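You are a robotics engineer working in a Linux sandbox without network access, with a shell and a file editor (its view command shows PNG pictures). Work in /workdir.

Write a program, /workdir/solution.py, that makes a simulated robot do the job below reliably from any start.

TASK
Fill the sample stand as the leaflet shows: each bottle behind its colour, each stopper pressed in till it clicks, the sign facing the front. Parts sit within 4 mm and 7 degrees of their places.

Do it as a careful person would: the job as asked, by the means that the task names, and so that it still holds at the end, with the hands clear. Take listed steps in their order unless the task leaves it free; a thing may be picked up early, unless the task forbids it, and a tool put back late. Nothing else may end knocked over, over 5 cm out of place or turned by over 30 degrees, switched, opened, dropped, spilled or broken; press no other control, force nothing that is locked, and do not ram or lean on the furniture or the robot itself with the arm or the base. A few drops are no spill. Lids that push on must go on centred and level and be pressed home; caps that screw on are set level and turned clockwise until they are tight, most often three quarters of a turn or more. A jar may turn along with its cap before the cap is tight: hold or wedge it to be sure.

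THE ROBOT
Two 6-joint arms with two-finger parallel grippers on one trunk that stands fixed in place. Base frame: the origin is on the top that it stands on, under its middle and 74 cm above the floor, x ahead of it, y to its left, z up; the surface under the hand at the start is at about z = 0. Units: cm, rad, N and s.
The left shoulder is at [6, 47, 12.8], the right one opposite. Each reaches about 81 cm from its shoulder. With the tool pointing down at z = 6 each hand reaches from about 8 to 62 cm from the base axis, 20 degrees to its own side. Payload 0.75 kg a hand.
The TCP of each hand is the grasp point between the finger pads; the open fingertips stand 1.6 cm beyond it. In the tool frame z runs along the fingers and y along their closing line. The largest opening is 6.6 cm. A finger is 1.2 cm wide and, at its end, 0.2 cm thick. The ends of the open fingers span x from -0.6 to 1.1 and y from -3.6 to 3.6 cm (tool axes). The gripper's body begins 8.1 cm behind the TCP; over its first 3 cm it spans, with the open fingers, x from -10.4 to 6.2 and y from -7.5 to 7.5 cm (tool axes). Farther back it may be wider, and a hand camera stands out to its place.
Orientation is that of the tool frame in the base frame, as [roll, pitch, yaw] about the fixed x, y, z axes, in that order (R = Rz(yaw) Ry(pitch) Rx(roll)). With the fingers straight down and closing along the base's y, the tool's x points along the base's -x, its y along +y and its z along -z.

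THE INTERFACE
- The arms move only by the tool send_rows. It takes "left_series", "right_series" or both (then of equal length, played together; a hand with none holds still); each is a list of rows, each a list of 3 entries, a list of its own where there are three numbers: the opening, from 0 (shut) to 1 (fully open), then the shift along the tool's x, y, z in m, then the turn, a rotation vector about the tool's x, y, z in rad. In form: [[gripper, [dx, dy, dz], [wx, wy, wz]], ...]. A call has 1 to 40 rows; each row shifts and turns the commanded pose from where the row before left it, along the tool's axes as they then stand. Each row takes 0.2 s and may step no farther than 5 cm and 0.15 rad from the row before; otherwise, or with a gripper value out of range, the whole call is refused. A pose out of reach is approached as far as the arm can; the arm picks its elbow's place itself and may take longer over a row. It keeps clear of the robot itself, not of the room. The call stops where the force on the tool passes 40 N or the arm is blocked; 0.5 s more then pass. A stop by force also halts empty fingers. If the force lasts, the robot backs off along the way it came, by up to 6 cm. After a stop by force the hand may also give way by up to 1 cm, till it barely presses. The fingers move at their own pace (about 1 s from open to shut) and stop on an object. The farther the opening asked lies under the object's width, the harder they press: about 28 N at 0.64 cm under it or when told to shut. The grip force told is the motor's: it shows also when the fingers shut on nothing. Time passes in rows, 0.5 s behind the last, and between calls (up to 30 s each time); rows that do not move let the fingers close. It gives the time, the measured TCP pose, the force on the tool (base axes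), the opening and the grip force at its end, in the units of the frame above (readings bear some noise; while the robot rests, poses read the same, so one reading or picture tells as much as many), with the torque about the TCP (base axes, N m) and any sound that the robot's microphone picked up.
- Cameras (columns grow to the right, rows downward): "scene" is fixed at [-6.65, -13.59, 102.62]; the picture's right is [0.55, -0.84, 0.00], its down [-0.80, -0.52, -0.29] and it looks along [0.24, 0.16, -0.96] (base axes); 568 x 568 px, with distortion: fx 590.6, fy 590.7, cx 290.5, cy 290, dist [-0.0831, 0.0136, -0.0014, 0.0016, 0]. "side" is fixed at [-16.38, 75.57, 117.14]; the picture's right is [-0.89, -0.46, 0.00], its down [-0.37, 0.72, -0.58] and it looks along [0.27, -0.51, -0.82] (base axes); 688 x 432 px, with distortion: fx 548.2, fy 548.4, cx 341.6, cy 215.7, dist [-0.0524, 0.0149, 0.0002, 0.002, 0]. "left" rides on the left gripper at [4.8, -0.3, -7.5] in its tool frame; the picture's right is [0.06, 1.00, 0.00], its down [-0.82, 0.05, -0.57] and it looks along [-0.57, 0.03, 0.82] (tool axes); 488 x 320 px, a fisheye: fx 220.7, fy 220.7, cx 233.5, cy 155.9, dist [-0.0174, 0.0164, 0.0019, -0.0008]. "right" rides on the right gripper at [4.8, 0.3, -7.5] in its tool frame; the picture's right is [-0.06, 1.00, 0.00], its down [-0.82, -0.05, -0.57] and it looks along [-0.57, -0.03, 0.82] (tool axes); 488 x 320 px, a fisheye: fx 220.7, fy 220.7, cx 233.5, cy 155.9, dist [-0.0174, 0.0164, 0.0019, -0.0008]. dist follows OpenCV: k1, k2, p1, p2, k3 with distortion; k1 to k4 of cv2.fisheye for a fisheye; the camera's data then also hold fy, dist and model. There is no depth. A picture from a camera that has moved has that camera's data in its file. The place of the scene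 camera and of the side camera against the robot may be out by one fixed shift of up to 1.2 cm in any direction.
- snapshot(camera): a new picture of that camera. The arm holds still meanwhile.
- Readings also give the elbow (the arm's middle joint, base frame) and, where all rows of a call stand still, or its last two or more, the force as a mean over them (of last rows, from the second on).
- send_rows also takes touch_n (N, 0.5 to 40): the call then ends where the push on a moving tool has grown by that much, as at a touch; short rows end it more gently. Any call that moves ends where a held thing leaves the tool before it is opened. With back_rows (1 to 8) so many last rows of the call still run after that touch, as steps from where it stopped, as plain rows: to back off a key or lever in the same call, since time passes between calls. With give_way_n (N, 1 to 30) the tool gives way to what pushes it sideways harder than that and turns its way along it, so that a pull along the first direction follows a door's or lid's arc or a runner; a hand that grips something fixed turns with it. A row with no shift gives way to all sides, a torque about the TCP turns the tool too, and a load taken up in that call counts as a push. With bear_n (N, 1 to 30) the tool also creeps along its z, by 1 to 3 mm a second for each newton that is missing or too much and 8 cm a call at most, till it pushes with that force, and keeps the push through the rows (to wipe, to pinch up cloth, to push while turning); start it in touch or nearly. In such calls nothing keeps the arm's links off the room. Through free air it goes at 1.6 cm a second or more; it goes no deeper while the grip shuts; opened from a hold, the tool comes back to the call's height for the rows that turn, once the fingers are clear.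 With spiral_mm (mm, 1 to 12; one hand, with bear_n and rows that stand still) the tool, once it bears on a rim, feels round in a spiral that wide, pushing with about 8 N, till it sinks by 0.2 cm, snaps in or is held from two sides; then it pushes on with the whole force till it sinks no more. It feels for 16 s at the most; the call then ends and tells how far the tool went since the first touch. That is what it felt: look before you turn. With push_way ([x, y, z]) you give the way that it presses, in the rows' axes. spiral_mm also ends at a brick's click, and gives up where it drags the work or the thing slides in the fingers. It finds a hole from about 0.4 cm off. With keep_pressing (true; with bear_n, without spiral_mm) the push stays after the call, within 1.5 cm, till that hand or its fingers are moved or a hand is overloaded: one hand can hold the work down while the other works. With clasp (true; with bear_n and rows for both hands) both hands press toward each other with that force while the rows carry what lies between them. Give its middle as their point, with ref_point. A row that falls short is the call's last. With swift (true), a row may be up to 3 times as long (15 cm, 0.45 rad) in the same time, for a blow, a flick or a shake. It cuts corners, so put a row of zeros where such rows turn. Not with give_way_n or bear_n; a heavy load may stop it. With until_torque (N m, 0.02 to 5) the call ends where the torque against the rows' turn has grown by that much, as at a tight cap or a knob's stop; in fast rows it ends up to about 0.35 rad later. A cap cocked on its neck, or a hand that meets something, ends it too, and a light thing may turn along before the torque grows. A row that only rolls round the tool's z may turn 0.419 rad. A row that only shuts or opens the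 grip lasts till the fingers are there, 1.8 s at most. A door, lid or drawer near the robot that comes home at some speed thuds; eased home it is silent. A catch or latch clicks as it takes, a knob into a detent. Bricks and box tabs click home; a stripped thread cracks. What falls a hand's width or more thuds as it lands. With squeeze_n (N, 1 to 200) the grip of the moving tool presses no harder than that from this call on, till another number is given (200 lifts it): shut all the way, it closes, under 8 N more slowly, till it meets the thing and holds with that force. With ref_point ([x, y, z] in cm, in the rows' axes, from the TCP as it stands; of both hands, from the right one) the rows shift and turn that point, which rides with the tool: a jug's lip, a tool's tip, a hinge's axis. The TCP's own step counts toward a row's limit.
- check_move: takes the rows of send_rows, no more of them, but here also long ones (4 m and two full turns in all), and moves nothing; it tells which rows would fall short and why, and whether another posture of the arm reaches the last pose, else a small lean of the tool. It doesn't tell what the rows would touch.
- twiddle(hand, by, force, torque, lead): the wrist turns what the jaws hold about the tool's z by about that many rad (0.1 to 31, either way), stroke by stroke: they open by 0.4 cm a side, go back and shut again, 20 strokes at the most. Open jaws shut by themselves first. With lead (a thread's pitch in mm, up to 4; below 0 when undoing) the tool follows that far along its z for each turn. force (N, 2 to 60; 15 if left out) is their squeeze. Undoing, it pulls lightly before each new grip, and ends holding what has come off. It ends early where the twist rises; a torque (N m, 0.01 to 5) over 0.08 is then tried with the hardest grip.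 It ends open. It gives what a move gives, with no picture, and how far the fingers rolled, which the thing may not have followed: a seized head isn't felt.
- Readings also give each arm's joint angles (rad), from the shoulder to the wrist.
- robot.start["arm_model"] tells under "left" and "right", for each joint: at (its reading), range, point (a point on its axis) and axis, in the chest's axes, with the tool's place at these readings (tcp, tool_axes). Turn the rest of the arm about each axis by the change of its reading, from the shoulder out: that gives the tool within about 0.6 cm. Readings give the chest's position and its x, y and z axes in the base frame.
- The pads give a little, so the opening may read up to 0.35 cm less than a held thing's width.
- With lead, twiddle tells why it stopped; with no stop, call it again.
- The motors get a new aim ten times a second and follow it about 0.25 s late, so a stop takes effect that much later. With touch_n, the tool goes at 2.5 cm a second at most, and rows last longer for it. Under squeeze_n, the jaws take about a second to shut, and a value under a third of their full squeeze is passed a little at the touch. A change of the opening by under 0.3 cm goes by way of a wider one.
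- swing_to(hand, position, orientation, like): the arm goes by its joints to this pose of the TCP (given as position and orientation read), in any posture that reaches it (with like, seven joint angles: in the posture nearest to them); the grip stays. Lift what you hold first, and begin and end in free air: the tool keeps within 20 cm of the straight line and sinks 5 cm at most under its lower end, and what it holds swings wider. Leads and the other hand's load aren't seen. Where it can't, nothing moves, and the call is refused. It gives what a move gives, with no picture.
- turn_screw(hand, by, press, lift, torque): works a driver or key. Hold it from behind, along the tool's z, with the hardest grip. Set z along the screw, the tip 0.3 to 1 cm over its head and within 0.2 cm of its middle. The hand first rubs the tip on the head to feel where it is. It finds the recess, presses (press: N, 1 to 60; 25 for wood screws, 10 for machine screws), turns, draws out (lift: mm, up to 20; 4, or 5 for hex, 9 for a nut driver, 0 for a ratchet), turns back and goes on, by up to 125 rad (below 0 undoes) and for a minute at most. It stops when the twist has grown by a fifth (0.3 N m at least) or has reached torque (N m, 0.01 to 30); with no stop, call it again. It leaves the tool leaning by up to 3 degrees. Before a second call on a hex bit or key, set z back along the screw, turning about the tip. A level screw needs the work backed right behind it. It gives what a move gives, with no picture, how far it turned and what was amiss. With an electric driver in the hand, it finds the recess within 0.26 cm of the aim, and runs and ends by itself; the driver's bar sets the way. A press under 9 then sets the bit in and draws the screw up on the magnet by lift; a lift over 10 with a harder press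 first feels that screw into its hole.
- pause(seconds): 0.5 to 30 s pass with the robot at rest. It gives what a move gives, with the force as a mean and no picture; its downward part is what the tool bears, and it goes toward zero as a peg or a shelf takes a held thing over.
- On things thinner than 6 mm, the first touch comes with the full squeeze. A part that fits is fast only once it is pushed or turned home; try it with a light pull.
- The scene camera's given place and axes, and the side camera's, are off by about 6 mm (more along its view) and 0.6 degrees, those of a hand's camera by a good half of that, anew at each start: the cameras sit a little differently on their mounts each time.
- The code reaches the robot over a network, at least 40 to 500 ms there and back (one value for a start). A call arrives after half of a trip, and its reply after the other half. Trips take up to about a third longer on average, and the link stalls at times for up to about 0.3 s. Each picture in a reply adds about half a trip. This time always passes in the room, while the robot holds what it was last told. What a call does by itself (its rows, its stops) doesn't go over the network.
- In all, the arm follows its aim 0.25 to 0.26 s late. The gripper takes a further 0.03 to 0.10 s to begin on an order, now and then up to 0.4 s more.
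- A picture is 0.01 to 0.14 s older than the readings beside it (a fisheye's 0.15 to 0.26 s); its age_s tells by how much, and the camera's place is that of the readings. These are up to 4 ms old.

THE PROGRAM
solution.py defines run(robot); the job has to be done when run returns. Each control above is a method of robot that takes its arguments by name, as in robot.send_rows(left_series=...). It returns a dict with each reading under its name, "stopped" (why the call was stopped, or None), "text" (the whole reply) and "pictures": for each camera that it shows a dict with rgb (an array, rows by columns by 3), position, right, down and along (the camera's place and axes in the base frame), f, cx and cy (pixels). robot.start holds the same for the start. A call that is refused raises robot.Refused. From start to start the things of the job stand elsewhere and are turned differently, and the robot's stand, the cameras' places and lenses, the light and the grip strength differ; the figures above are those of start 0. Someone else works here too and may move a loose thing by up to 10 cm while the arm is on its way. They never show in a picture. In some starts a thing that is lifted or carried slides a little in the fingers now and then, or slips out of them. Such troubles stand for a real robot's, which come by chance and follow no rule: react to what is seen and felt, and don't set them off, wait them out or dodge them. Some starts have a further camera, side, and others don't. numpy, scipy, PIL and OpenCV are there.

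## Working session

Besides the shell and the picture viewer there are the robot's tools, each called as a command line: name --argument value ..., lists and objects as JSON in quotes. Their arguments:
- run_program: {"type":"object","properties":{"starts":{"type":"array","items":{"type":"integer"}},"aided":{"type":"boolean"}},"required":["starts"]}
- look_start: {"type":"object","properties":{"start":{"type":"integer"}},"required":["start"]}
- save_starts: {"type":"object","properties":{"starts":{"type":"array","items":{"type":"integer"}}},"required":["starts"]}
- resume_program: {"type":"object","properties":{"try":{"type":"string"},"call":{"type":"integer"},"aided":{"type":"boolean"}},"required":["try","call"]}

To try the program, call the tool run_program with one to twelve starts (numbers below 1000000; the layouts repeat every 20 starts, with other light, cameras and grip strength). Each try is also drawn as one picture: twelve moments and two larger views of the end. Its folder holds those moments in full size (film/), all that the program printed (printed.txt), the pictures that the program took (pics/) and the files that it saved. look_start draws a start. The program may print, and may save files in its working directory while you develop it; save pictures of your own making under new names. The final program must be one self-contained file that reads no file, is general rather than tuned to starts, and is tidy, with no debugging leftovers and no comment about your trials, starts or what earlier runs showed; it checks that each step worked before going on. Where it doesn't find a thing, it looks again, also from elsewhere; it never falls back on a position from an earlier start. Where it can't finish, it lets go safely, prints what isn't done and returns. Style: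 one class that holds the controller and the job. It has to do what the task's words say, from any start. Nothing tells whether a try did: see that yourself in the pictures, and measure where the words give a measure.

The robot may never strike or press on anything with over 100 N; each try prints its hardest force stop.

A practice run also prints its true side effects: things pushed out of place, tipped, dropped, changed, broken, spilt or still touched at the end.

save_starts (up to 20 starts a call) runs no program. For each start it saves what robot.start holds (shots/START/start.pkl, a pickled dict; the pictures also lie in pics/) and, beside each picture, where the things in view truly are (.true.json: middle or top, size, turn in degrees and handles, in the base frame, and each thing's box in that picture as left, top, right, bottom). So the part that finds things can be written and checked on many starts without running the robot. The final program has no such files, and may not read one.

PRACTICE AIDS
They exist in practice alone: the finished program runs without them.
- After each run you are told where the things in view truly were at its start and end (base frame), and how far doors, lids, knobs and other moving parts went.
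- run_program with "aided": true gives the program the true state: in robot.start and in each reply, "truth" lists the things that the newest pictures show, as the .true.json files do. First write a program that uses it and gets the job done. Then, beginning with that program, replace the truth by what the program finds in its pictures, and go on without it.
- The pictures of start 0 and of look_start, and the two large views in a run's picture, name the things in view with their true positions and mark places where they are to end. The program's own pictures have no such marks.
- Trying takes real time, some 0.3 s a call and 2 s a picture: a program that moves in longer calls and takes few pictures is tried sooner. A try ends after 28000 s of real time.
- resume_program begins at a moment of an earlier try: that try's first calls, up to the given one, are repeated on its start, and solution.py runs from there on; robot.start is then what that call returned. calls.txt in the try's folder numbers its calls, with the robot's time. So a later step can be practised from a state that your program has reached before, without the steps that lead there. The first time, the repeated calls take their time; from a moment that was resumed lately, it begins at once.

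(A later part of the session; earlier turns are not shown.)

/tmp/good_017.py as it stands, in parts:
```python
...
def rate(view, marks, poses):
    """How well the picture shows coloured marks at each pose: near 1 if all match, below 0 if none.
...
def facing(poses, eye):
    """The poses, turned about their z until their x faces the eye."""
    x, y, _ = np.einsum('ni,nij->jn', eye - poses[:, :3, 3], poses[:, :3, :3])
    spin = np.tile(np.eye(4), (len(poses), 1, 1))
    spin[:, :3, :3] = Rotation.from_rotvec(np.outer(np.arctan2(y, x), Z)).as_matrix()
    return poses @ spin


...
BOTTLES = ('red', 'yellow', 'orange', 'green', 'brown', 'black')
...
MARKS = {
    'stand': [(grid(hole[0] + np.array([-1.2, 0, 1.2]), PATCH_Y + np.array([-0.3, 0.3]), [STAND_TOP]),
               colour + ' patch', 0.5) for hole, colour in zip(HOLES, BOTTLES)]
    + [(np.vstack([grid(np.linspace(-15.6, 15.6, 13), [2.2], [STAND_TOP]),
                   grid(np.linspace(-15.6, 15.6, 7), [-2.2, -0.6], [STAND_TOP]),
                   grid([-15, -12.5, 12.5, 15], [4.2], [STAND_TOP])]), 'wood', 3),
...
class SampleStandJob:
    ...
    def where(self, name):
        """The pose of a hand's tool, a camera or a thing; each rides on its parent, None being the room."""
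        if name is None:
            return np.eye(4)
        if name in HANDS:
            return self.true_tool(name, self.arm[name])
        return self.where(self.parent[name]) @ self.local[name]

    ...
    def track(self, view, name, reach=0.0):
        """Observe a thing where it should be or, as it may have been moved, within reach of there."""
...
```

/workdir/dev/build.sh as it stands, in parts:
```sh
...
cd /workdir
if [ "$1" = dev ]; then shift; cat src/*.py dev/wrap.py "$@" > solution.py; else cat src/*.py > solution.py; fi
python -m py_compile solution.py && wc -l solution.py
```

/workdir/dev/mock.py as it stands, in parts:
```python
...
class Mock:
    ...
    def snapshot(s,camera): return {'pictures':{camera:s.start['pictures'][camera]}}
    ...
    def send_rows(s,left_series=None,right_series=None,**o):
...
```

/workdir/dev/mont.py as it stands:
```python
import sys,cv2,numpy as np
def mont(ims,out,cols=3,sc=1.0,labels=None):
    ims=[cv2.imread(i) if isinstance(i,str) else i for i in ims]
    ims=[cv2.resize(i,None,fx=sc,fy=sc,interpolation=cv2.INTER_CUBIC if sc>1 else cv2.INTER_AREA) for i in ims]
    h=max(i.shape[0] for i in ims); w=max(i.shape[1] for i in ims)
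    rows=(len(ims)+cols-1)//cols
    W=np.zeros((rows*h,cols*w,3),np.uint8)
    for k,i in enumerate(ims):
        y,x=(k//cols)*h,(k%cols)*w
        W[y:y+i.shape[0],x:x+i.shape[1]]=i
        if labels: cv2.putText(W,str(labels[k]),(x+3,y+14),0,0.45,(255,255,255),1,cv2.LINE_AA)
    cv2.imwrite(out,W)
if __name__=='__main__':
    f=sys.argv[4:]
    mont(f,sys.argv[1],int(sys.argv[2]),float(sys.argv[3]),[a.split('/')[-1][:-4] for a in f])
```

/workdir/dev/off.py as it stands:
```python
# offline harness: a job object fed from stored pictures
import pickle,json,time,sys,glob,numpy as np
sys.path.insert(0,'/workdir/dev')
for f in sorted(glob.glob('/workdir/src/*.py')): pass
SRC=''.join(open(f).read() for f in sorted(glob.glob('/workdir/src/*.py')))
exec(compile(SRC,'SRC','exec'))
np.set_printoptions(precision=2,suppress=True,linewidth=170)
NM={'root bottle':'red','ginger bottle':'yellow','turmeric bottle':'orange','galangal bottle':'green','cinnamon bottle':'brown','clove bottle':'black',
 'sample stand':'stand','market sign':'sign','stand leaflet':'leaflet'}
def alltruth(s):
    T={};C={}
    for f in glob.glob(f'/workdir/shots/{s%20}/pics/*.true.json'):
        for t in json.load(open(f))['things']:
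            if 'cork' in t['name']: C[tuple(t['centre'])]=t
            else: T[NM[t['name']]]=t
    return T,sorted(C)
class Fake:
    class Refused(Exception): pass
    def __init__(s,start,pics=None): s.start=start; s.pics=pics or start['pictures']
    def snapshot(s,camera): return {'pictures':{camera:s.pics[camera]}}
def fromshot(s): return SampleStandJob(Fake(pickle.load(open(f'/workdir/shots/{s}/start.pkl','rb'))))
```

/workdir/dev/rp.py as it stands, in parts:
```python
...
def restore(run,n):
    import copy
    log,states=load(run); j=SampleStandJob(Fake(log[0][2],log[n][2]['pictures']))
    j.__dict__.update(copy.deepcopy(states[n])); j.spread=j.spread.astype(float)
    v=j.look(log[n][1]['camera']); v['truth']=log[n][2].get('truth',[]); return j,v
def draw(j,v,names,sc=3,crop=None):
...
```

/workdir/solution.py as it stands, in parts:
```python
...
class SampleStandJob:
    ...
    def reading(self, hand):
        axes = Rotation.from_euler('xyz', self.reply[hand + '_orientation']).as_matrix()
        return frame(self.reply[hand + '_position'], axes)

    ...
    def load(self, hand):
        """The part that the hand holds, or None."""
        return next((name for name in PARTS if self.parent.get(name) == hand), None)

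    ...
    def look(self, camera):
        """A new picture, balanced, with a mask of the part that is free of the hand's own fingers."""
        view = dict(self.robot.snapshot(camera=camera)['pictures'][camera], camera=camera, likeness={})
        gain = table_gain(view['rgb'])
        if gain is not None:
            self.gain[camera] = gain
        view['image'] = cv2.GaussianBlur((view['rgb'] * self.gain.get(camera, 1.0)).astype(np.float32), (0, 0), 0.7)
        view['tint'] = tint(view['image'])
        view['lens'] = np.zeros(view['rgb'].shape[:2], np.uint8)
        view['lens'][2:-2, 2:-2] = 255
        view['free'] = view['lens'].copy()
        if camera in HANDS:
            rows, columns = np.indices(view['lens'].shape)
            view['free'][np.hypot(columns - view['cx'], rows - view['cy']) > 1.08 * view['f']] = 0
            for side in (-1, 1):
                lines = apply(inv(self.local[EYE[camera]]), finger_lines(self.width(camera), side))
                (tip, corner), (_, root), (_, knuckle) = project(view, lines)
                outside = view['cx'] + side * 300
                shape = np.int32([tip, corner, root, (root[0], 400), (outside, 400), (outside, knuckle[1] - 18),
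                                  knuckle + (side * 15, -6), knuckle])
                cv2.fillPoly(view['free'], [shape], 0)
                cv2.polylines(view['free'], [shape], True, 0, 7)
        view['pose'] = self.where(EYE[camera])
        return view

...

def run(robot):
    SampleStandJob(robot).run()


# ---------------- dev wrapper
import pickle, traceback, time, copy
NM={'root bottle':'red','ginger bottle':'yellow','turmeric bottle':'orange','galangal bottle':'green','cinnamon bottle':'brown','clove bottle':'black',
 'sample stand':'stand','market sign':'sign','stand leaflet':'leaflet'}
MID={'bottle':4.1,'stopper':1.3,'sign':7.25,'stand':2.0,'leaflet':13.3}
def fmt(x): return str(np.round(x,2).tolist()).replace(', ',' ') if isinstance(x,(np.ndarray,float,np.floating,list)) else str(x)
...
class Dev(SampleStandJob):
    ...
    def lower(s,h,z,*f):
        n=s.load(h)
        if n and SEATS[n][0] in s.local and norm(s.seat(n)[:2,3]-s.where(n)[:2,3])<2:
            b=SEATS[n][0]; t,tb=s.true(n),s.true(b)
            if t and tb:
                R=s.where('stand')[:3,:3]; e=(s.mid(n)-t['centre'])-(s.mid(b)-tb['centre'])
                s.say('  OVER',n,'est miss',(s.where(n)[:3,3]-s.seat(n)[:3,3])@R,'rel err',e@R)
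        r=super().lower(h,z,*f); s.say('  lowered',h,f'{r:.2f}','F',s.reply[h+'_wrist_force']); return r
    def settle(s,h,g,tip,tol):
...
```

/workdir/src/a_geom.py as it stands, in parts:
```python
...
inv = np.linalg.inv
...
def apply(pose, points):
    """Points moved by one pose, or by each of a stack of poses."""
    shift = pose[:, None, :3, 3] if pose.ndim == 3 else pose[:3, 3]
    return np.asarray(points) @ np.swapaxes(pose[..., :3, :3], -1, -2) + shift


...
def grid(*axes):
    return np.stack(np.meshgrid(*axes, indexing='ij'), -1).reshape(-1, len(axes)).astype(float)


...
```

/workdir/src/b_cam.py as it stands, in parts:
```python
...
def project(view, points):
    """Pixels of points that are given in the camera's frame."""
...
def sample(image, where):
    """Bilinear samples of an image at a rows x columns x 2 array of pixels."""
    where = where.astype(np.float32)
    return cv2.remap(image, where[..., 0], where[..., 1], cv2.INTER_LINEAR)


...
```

View /workdir/v/a.png

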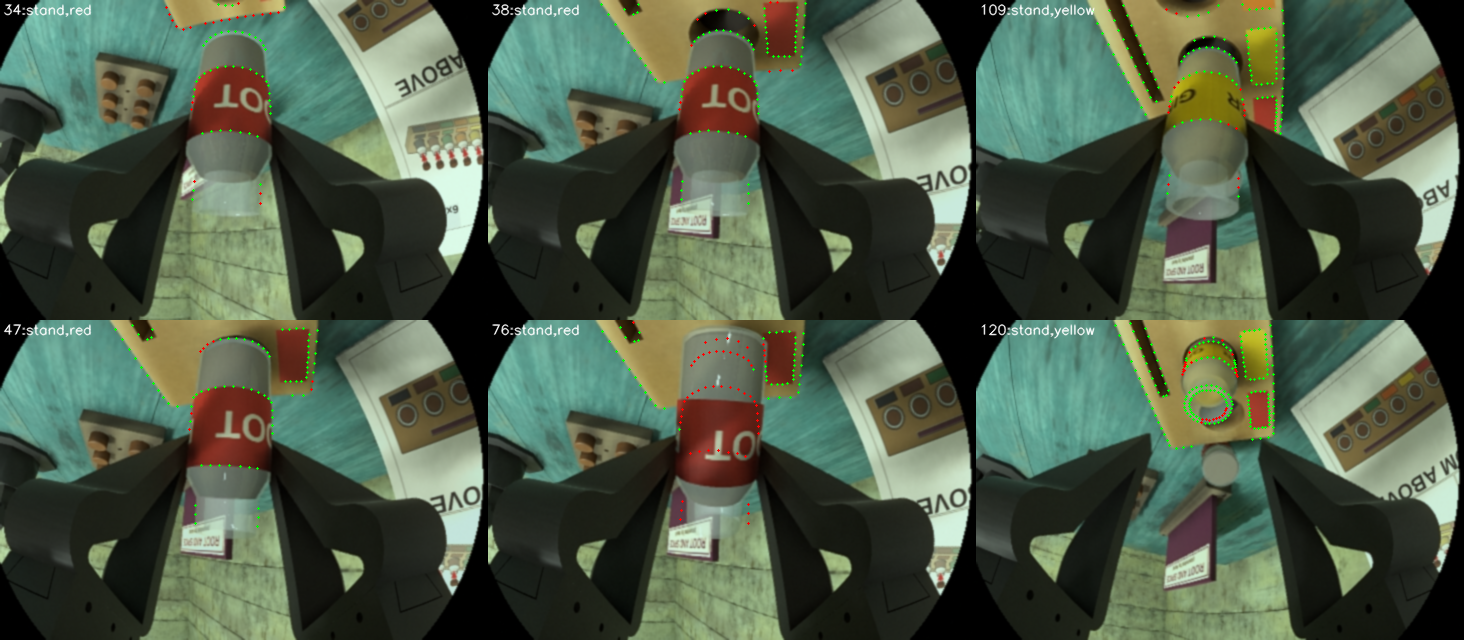

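```bash
cd /workdir && python dev/rp.py 017_start49 1 0 339:stand,sign 346:stand,sign 347:stand,sign 357:stand,sign 358:stand,sign 017_start47/423:stand,sign 017_start47/424:stand,sign  017_start47/427:stand,sign 017_start47/433:stand,sign | tr '\n' ' '
```

```text
339 stand True 339 sign True 346 stand True 346 sign True 347 stand True 347 sign True 357 stand True 357 sign True 358 stand True 358 sign False 423 stand True 423 sign True 424 stand False 424 sign True 427 stand True 427 sign True 433 stand False 433 sign True 
```

View /workdir/v/a.png

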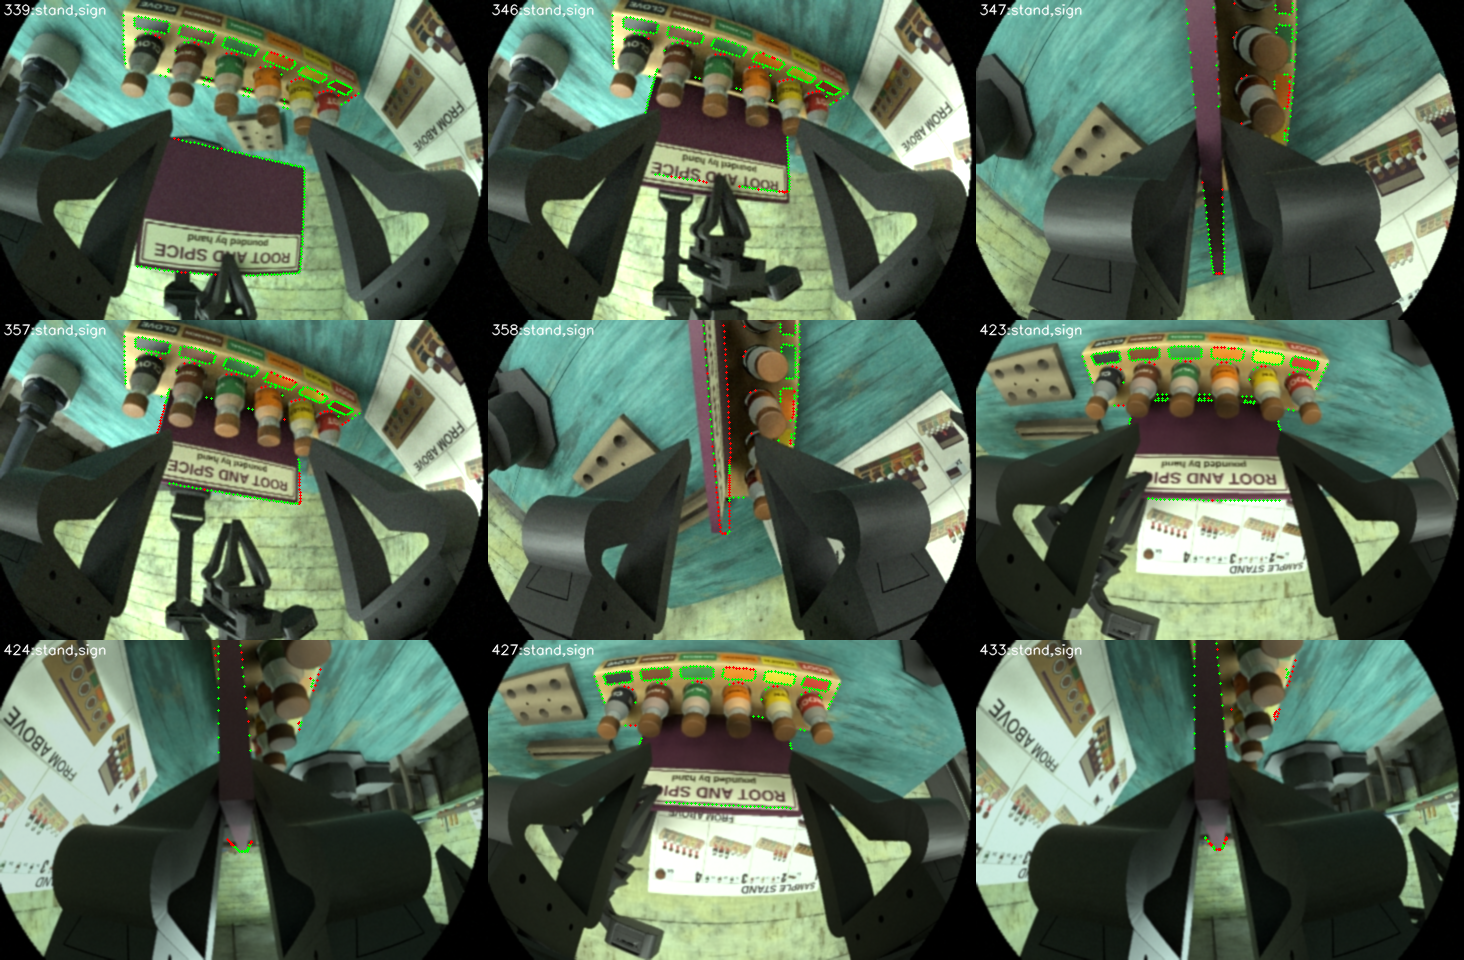

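```bash
cd /workdir && python - <<'EOF'
import pickle,numpy as np
for run in ('49','55','58'):
    log,st=pickle.load(open(f'runs/017_start{run}/log.pkl','rb'))
    L=open(f'runs/017_start{run}/out.txt').read().split('\n')
    for l in L:
        if 'RELEASE' in l and 'sign' in l:
            n=int(l[1:l.index(']')]); print(run,l)
            for i in range(n-3,n+6):
                c,k,r=log[i]
                if c=='snapshot': print('  ',i,[(t['centre'],t['tilt']) for t in r['truth'] if 'sign' in t['name']])
                else:
                    H=[x for x in k if 'series' in x][0].split('_')[0]; print('  ',i,r[H+'_position'],r[H+'_orientation'],r[H+'_width'],r[H+'_wrist_force'],r[H+'_moment'])
log,st=pickle.load(open('runs/017_start49/log.pkl','rb'))
calls=[log[i][1] for i in (354,355,356)]
open('solution.py','w').write(f'''
def run(robot):
    def show(tag):
        r=robot.snapshot(camera='left')
        print(tag,[(t['centre'],t['tilt'],t['yaw']) for t in r['truth'] if 'sign' in t['name']])
    show('held')
    for k in {calls!r}:
        r=robot.send_rows(**k); show(r['right_width'])
''')
EOF
```

```text
49 [353] RELEASE right sign stand t=780.0
   350 [([28.5, -14.4, 12.5], 1)]
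   351 [28.8, -15.71, 17.2] [-3.08, -0.082, 2.421] 0.72 [-1.1, -1.6, -4.2] [0.22, -0.17, 0.0]
   352 [28.91, -15.63, 16.56] [-3.093, -0.082, 2.419] 0.72 [0.7, 1.0, 0.9] [-0.05, -0.01, -0.05]
   353 [28.89, -15.6, 15.97] [-3.096, -0.082, 2.417] 0.72 [-0.6, 1.5, 4.0] [-0.25, -0.12, -0.05]
   354 [28.93, -15.6, 15.91] [-3.094, -0.082, 2.421] 1.03 [0.6, -0.5, 2.3] [-0.05, 0.02, -0.08]
   355 [28.92, -15.61, 15.88] [-3.094, -0.082, 2.421] 3.02 [0.1, -0.3, 0.5] [-0.01, -0.01, -0.02]
   356 [28.99, -15.47, 21.89] [-3.068, -0.082, 2.426] 3.02 [-1.6, -2.1, -2.8] [0.03, -0.01, 0.09]
   357 [([28.3, -14.9, 9.2], 4)]
   358 [([28.3, -14.9, 9.2], 4)]
55 [397] RELEASE right sign stand t=934.0
   394 [([32.4, 14.6, 12.6], 1)]
   395 [([32.4, 14.6, 12.6], 1)]
   396 [29.12, 8.6, 15.41] [-3.126, 0.695, -2.307] 0.71 [0.5, 1.0, 1.4] [-0.19, 0.07, -0.02]
   397 [29.16, 8.68, 14.99] [-3.127, 0.701, -2.307] 0.71 [-0.2, 0.0, 4.6] [-0.3, 0.11, -0.04]
   398 [29.16, 8.61, 14.96] [-3.128, 0.698, -2.309] 1.02 [-0.9, -2.4, -0.6] [0.09, -0.04, 0.0]
   399 [29.21, 8.64, 15.01] [-3.126, 0.702, -2.307] 3.03 [0.7, 0.6, 0.3] [-0.1, -0.01, 0.02]
   400 [29.13, 8.93, 19.93] [-3.119, 0.667, -2.3] 3.03 [-0.3, -0.4, -1.5] [0.06, -0.01, -0.02]
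   401 [([32.8, 14.3, 9.3], 3)]
   402 [([32.8, 14.3, 9.3], 3)]
55 [468] RELEASE left sign stand t=1067.0
   465 [([32.4, 14.6, 12.2], 1)]
   466 [32.07, 13.78, 16.77] [3.107, -0.096, 0.796] 0.71 [-0.3, 1.3, -3.8] [-0.26, -0.23, -0.08]
   467 [32.2, 13.67, 15.67] [3.103, -0.094, 0.794] 0.71 [0.3, -0.2, -0.1] [0.07, 0.04, -0.08]
   468 [32.19, 13.66, 15.24] [3.1, -0.094, 0.792] 0.71 [-0.4, 1.2, -0.2] [-0.06, -0.15, 0.0]
   469 [32.14, 13.68, 15.24] [3.101, -0.093, 0.794] 1.02 [-1.4, 0.7, -0.4] [0.01, -0.05, 0.01]
   470 [32.2, 13.58, 15.24] [3.094, -0.09, 0.794] 3.03 [0.2, -2.5, 0.3] [0.06, 0.02, 0.02]
   471 [32.25, 13.5, 21.51] [3.114, -0.096, 0.797] 3.03 [-0.3, 0.6, -2.8] [0.01, -0.04, 0.02]
   472 [([32.5, 14.5, 9.3], 0)]
   473 [([32.5, 14.5, 9.3], 0)]
58 [340] RELEASE right sign stand t=740.2
   337 [22.54, 5.8, 18.44] [3.053, 0.444, -1.707] 0.72 [0.1, 1.3, 0.7] [-0.16, 0.02, 0.0]
   338 [([22.5, 8.4, 12.0], 0)]
   339 [([22.5, 8.4, 12.0], 0)]
   340 [22.58, 5.89, 15.63] [3.05, 0.447, -1.707] 0.72 [0.1, -1.4, -1.4] [0.16, 0.0, -0.03]
   341 [22.57, 5.88, 15.63] [3.049, 0.445, -1.707] 1.03 [-0.2, -0.5, -1.1] [0.06, 0.01, -0.02]
   342 [22.56, 5.86, 15.62] [3.049, 0.445, -1.707] 3.02 [0.0, -1.1, -0.2] [0.07, 0.01, 0.01]
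   343 [22.63, 6.04, 22.76] [3.051, 0.447, -1.702] 3.02 [-3.4, -7.0, -2.6] [0.06, -0.04, 0.05]
   344 [([22.9, 8.5, 9.2], 4)]
   345 [([22.9, 8.5, 9.2], 4)]
58 [372] RELEASE left sign stand t=810.8
   369 [21.6, 7.33, 18.29] [3.133, 0.061, 1.616] 0.72 [0.9, -2.6, 0.3] [-0.01, 0.04, -0.04]
   370 [([22.4, 8.4, 11.9], 0)]
   371 [([22.4, 8.4, 11.9], 0)]
   372 [21.58, 7.37, 15.65] [3.131, 0.065, 1.616] 0.72 [-1.1, 1.6, -2.1] [-0.19, -0.02, 0.01]
   373 [21.61, 7.29, 15.64] [3.13, 0.068, 1.616] 1.03 [0.1, -0.9, 1.0] [0.06, -0.03, 0.02]
   374 [21.58, 7.37, 15.64] [3.131, 0.065, 1.616] 3.02 [-0.1, 2.5, -0.8] [-0.04, -0.05, 0.01]
   375 [21.72, 7.13, 22.29] [3.135, 0.058, 1.614] 3.02 [-1.3, 2.7, -2.0] [-0.04, 0.01, -0.06]
   376 [([22.7, 8.4, 9.3], 2)]
   377 [([22.7, 8.4, 9.3], 2)]
58 [399] RELEASE left sign stand t=872.0
   396 [([22.4, 8.5, 12.5], 0)]
   397 [([22.4, 8.5, 12.5], 0)]
   398 [21.56, 7.31, 15.75] [3.124, 0.087, 1.618] 0.72 [-0.5, 1.5, -0.1] [0.16, 0.07, 0.0]
   399 [21.55, 7.21, 15.38] [3.121, 0.095, 1.618] 0.72 [0.4, -0.6, -0.5] [-0.28, -0.09, 0.05]
   400 [21.54, 7.3, 15.36] [3.122, 0.091, 1.618] 1.03 [-1.1, 1.7, -0.6] [-0.03, 0.02, 0.04]
   401 [21.49, 7.4, 15.37] [3.124, 0.084, 1.618] 3.02 [0.3, 2.7, -0.7] [-0.04, 0.02, 0.01]
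   402 [21.62, 7.15, 21.88] [3.128, 0.074, 1.616] 3.02 [-0.9, 1.1, -1.9] [-0.04, 0.01, 0.01]
   403 [([22.5, 8.4, 9.3], 0)]
   404 [([22.5, 8.4, 9.3], 0)]
```

resume_program --try "017_start49" --call 353 --aided true

```text
start 49: the program ran to its end; ended at 785 s after 7 calls; force stops 0; side effects: none; picture: runs/018_start49/film.png
truly, at the start (base frame, cm): sample stand middle [30.7, -11.7, 2.0], turned 144.0 degrees; root bottle middle [43.2, 27.8, 4.1], turned -21.0 degrees; ginger bottle middle [20.1, 37.3, 4.1], turned 37.0 degrees; turmeric bottle middle [33.5, 19.7, 4.1], turned -39.0 degrees; galangal bottle middle [15.7, 26.5, 4.1], turned 80.0 degrees; cinnamon bottle middle [37.3, 6.0, 4.1], turned -157.0 degrees; clove bottle middle [35.0, 32.8, 4.1], turned 4.0 degrees; market sign middle [42.0, -37.0, 7.7], turned -90.0 degrees; cork stopper middle [25.2, -31.5, 2.0], turned -90.0 degrees; cork stopper middle [30.8, -31.5, 2.0], turned -90.0 degrees; cork stopper middle [25.2, -37.0, 2.0], turned -90.0 degrees; cork stopper middle [30.8, -37.0, 2.0], turned -90.0 degrees; cork stopper middle [25.2, -42.5, 2.0], turned -90.0 degrees; cork stopper middle [30.8, -42.5, 2.0], turned -90.0 degrees; stand leaflet middle [59.4, -2.5, 13.3], turned -90.0 degrees
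truly, at the end (base frame, cm): sample stand middle [30.6, -11.6, 2.0], turned 144.0 degrees; root bottle middle [41.6, -18.6, 5.5], turned 124.0 degrees; ginger bottle middle [37.4, -15.6, 5.5], turned -178.0 degrees; turmeric bottle middle [33.1, -12.5, 5.5], turned -88.0 degrees; galangal bottle middle [28.9, -9.5, 5.5], turned 77.0 degrees; cinnamon bottle middle [24.7, -6.5, 5.5], turned -162.0 degrees; clove bottle middle [20.5, -3.5, 5.5], turned -31.0 degrees; market sign middle [28.6, -14.4, 9.3], turned 144.0 degrees; cork stopper middle [20.5, -3.5, 9.8], turned -20.0 degrees; cork stopper middle [24.7, -6.5, 9.8], turned -51.0 degrees; cork stopper middle [28.9, -9.5, 9.8], turned -6.0 degrees; cork stopper middle [33.1, -12.5, 9.8], turned -67.0 degrees; cork stopper middle [37.4, -15.6, 9.8], turned -111.0 degrees; cork stopper middle [41.6, -18.6, 9.8], turned -128.0 degrees; stand leaflet middle [59.4, -2.5, 13.3], turned -90.0 degrees
held [([28.6, -14.5, 9.4], 1, 144.0)]
1.03 [([28.6, -14.4, 9.3], 0, 144.0)]
3.02 [([28.6, -14.4, 9.3], 0, 144.0)]
3.02 [([28.6, -14.4, 9.3], 0, 144.0)]
```

```bash
cd /workdir; cat src/*.py > /tmp/good_017.py; cat > dev/q10.py <<'EOF'
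# colour margins in close views; odd calls
exec(open('/workdir/dev/rp.py').read().split("if __name__")[0])
import re
rows=[]
for d in sorted(glob.glob('/workdir/runs/017_*')+glob.glob('/workdir/runs/016_*')):
    run=d.split('/')[-1]; L=open(d+'/out.txt').read().split('\n'); o=run[-2:]
    seen=set()
    for l in L:
        m=re.match(r'\[(\d+)\] GRASP (\w+) (\w+) ',l)
        if m and m[3] in BOTTLES and m[3] not in seen:
            seen.add(m[3]); j,v=restore(run,int(m[1])); n=m[3]; j.track(v,n,2)
            pose=facing(j.where(n)[None],v['pose'][:3,3]); r={c:rate(v,MARKS[c][:2],pose)[0] for c in BOTTLES}
            b=max((c for c in r if c!=n),key=r.get); o+=f' {n[:3]} {r[n]:.2f}/{b[:3]} {r[b]:.2f}'
    print(o,flush=True)
EOF
python dev/q10.py; python - <<'EOF'
import pickle
for run,ii in (('43',(113,114,115,116)),('49',(128,129,130,131))):
    log,st=pickle.load(open(f'/workdir/runs/017_start{run}/log.pkl','rb'))
    for i in ii:
        c,k,r=log[i]
        if c!='snapshot': print(run,i,r['left_position'],r['left_orientation'],r['left_joint angles'],[x for x in k if 'series' not in x])
EOF
grep -n "^\[11[0-9]\]" runs/017_start43/out.txt | cut -c1-160 | head -8
```

```text
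40 red 0.74/bla -0.10 yel 0.42/ora -0.07 ora 0.71/yel 0.18 gre 0.64/red -0.14 bro 0.60/red 0.14 bla 0.83/red 0.02
41 red 0.79/bro -0.12 yel 0.47/ora -0.03 ora 0.67/yel 0.17 gre 0.18/red 0.00 bro 0.65/red 0.11 bla 0.76/red -0.01
42 red 0.65/bla -0.01 yel 0.74/ora -0.02 ora 0.69/yel 0.13 gre 0.70/red 0.04 bro 0.78/red 0.09 bla 0.76/red 0.08
43 red 0.79/bla -0.03 yel 0.78/ora -0.04 ora 0.75/yel 0.13 gre 0.80/bro -0.01 bro 0.78/red 0.08 bla 0.82/red 0.10
44 red 0.80/bla -0.08 yel 0.72/ora -0.01 ora 0.77/yel 0.04 gre 0.72/red 0.00 bro 0.59/red 0.08 bla 0.73/red 0.04
46 red 0.79/bro -0.07 yel 0.52/ora -0.01 ora 0.70/yel -0.02 gre 0.78/bro 0.02 bro 0.80/red 0.10 bla 0.72/red 0.01
47 red 0.75/bla -0.12 yel 0.68/ora -0.01 ora 0.66/yel 0.09 gre 0.47/red -0.09 bro 0.55/red 0.02 bla 0.75/red 0.09
48 red 0.72/bro -0.09 yel 0.73/ora -0.03 ora 0.74/yel 0.02 gre 0.38/red -0.07 bro 0.61/red -0.00 bla 0.29/red -0.08
43 red 0.79/bla -0.05 yel 0.70/ora -0.09 ora 0.74/yel 0.15 gre 0.75/bro -0.05 bro 0.77/red 0.08 bla 0.78/red 0.09
47 red 0.70/bro -0.06 yel 0.65/ora -0.01 ora 0.64/yel 0.10 gre 0.56/red -0.14 bro 0.54/red 0.07 bla 0.76/red 0.09
49 red 0.74/bro -0.09 yel 0.76/ora -0.01 ora 0.81/yel 0.09 gre 0.76/bro -0.05 bro 0.70/red 0.06 bla 0.70/red 0.10
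50 red 0.78/bro -0.07 yel 0.35/ora -0.13 ora 0.76/yel 0.11 gre 0.81/bro -0.02 bro 0.77/red 0.03 bla 0.68/red 0.11
51 red 0.75/bla -0.08 yel 0.53/ora -0.02 ora 0.74/yel 0.05 gre 0.85/bro -0.00 bro 0.79/gre 0.03 bla 0.73/red 0.11
52 red 0.76/bro -0.15 yel 0.53/ora -0.04 ora 0.78/yel 0.12 gre 0.79/bro -0.07 bro 0.75/red 0.12 bla 0.76/red -0.01
53 red 0.31/bro -0.02 yel 0.60/ora -0.08 ora 0.55/yel 0.09 gre 0.40/yel -0.18 bro 0.57/gre -0.05 bla 0.56/red -0.11
54 red 0.67/bla -0.05 yel 0.58/ora -0.11 ora 0.58/yel 0.23 gre 0.76/red -0.04 bro 0.72/red 0.18 bla 0.71/red 0.10
55 red 0.72/bro -0.10 yel 0.72/ora -0.02 ora 0.76/yel 0.01 gre 0.51/red -0.13 bro 0.76/red 0.07 bla 0.81/red 0.01
56 red 0.79/bla -0.10 yel 0.78/ora -0.03 ora 0.61/yel 0.26 gre 0.30/red 0.04 bro 0.21/gre -0.15 bla 0.43/red -0.11
57 red 0.75/bla -0.06 yel 0.57/ora -0.08 ora 0.66/yel 0.11 gre 0.70/red -0.01 bro 0.57/red 0.23 bla 0.80/red 0.03
58 red 0.68/bro -0.04 yel 0.77/ora -0.03 ora 0.76/yel 0.11 gre 0.54/red -0.06 bro 0.70/red 0.09 bla 0.80/red -0.00
43 113 [29.23, 4.16, 9.56] [3.134, 0.227, 2.011] [1.072, 0.353, 0.0, 1.555, 0.007, 1.009, -0.063] ['touch_n']
43 114 [29.0, 4.44, 7.45] [3.13, 0.281, 2.028] [1.077, 0.337, 0.0, 1.663, -0.002, 0.86, -0.033] ['bear_n', 'spiral_mm', 'push_way']
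43 115 [28.99, 4.41, 7.47] [3.129, 0.284, 2.03] [1.077, 0.335, 0.0, 1.665, -0.002, 0.855, -0.031] []
43 116 [29.04, 4.45, 7.46] [3.126, 0.285, 2.027] [1.077, 0.337, 0.0, 1.665, -0.007, 0.855, -0.031] []
49 128 [32.52, -12.86, 9.77] [-3.115, 0.661, 2.039] [1.155, 0.7, 0.0, 1.084, -0.007, 0.696, 0.045] ['touch_n']
49 129 [32.51, -12.62, 7.66] [-3.108, 0.723, 2.061] [1.157, 0.686, 0.0, 1.21, -0.035, 0.524, 0.087] ['bear_n', 'spiral_mm', 'push_way']
49 130 [32.51, -12.6, 7.69] [-3.106, 0.724, 2.063] [1.157, 0.686, 0.0, 1.211, -0.035, 0.522, 0.089] []
49 131 [32.49, -12.58, 7.67] [-3.105, 0.723, 2.065] [1.157, 0.686, 0.0, 1.211, -0.033, 0.524, 0.089] []
129:[110]   settled in 3 [-0.06 -0.01 -0.12]
130:[111]     l stand ok 92/0.90 d=0.01   err [2.01 0.31 0.0] tilt 0.1/0 dyaw 0.5
131:[111]     l green ok 87/0.85 50/0.47 37/0.33 87/0.85 21/0.20 30/0.68 87/0.85 35/0.36 14/0.31 31/0.46 d=0.00   err [1.92 0.42 0.01] tilt 0.0/0
132:[111]   OVER green est miss [-0.01 0.08 3.52] rel err [0.15 -0.0 0.01]
135:[113]   lowered left 2.21 F [-0.2 0.7 -0.7]
137:[114] RELEASE left green stand t=268.4
139:[115] TROUBLE the left arm was stopped: out of reach
140:[115] RECOVER t=270.6
```

```bash
cd /workdir && sed -n '/FETCH yellow/,/FETCH orange/p' runs/017_start50/out.txt | cut -c1-190; python - <<'EOF'
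exec(open('/workdir/dev/rp.py').read().split("if __name__")[0])
j,v=restore('017_start49',339); j.track(v,'stand'); j.track(v,'sign')
P=grid(np.arange(15.5,-1,-0.04),np.arange(-11,11,0.04),[0])[:,[1,2,0]]; P[:,1]=-0.4
w=project(v,apply(inv(v['pose'])@j.where('sign'),P)).reshape(413,550,2)
im=sample(v['image'],w); 
g=im[...,1]; print('col',[(round(15.5-0.04*i,2),int(g[i,400:440].mean())) for i in range(10,190,4)])
print('row',[(round(-11+0.04*i,2),int(g[110:140,i].mean())) for i in range(490,550,3)], im[135:140,400:440].mean((0,1)), im[220:240,400:440].mean((0,1)))
ims=[np.clip(im,0,255).astype(np.uint8)[:320,:488,::-1].copy()]
for n in (66,71):
    j,v=restore('017_start50',n); ims.append(draw(j,v,['stand','yellow'],1))
mont(ims,'/workdir/v/a.png',3,1.0,['face','66','71'])
EOF
```

```text
[49] FETCH yellow t=115.2
[51]     l yellow ok 86/0.78 86/0.78 d=0.03   err [-1.0 -1.03 0.0] tilt 0.0/0
[51]     l orange ok 94/0.77 93/0.76 d=0.02   err [-0.87 -1.09 -0.0] tilt 0.0/0
[51]     l black ok 74/0.61 77/0.63 d=0.01   err [-0.96 -1.09 0.0] tilt 0.0/0
[51] GRASP left yellow [22.13 51.08 5.73 0.26 0.2] t=121.9
[54]   settled in 2 [-0.07 0.01 0.03]
[55]     l yellow ok 60/0.75 60/0.75 d=0.00   err [-1.01 -1.04 0.0] tilt 0.0/0
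[56]   lowered left 0.05 F [0.7 -0.3 2.0]
[58] DELIVER left yellow t=137.1
[60]     l stand ok 141/0.97 d=0.01   err [-0.9 -1.1 -0.0] tilt 0.1/0 dyaw -0.4
[60]     l yellow ok 49/0.63 39/0.45 35/0.49 19/0.32 26/0.42 24/0.26 38/0.38 19/0.42 32/0.31 24/0.51 d=0.07   err [-0.84 -1.12 -0.07] tilt 1.9/1
[60] INSERT left yellow [24.11 13.18 7.17 -0.2 0.21] t=142.8
[65]   settled in 4 [-0.07 0.02 -0.02]
[66]     l stand ok 150/0.94 d=0.01   err [-0.9 -1.09 -0.0] tilt 0.1/0 dyaw -0.4
[66]     l yellow ok 44/0.56 45/0.49 42/0.59 35/0.57 16/0.28 21/0.24 34/0.35 16/0.36 31/0.31 19/0.40 d=1.45 MOVED  err [-1.01 -1.02 -1.46] tilt 0.7/1
[70]   settled in 4 [0.07 0.05 -0.0]
[71]     l stand ok 171/0.91 d=0.00   err [-0.9 -1.09 -0.0] tilt 0.1/0 dyaw -0.4
[71]     l yellow ok 39/0.55 17/0.30 13/0.21 41/0.46 14/0.27 46/0.47 46/0.46 20/0.37 47/0.43 9/0.16 d=0.48 MOVED  err [-0.72 -1.17 -1.75] tilt 4.1/2
[72]   settled in 1 [-0.02 -0.02 0.07]
[73]     l stand ok 168/0.94 d=0.01   err [-0.9 -1.1 -0.0] tilt 0.1/0 dyaw -0.4
[73]     l yellow ok 44/0.46 51/0.50 45/0.44 40/0.48 40/0.54 38/0.38 47/0.47 22/0.27 35/0.32 25/0.44 d=0.83 MOVED  err [-0.4 -1.18 -2.63] tilt 0.4/2
[73]   OVER yellow est miss [0.07 -0.07 2.88] rel err [0.45 -0.24 -2.63]
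     [74] stopped in row 10 (left hand): touch
[74]   lowered left -0.23 F [1.2 -2.2 0.2]
[74] RELEASE left yellow stand t=168.6
[78]     l stand ok 272/0.91 d=0.01   err [-0.91 -1.11 -0.0] tilt 0.1/0 dyaw -0.5
[78]     l yellow ok 66/0.75 d=0.01   err [-0.91 -1.07 -0.01] tilt 0.1/0
[78] FETCH orange t=173.6
col [(15.1, 110), (14.94, 102), (14.78, 103), (14.62, 101), (14.46, 70), (14.3, 46), (14.14, 75), (13.98, 144), (13.82, 138), (13.66, 114), (13.5, 162), (13.34, 181), (13.18, 176), (13.02, 144), (12.86, 112), (12.7, 122), (12.54, 132), (12.38, 133), (12.22, 133), (12.06, 126), (11.9, 114), (11.74, 136), (11.58, 172), (11.42, 178), (11.26, 178), (11.1, 178), (10.94, 178), (10.78, 178), (10.62, 178), (10.46, 178), (10.3, 178), (10.14, 179), (9.98, 178), (9.82, 141), (9.66, 102), (9.5, 145), (9.34, 113), (9.18, 52), (9.02, 40), (8.86, 41), (8.7, 41), (8.54, 42), (8.38, 42), (8.22, 42), (8.06, 41)]
row [(8.6, 183), (8.72, 183), (8.84, 181), (8.96, 182), (9.08, 175), (9.2, 151), (9.32, 117), (9.44, 113), (9.56, 130), (9.68, 101), (9.8, 58), (9.92, 41), (10.04, 36), (10.16, 34), (10.28, 35), (10.4, 35), (10.52, 35), (10.64, 34), (10.76, 34), (10.88, 34)] [155.9  178.77 138.8 ] [57.78 41.38 47.61]
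```

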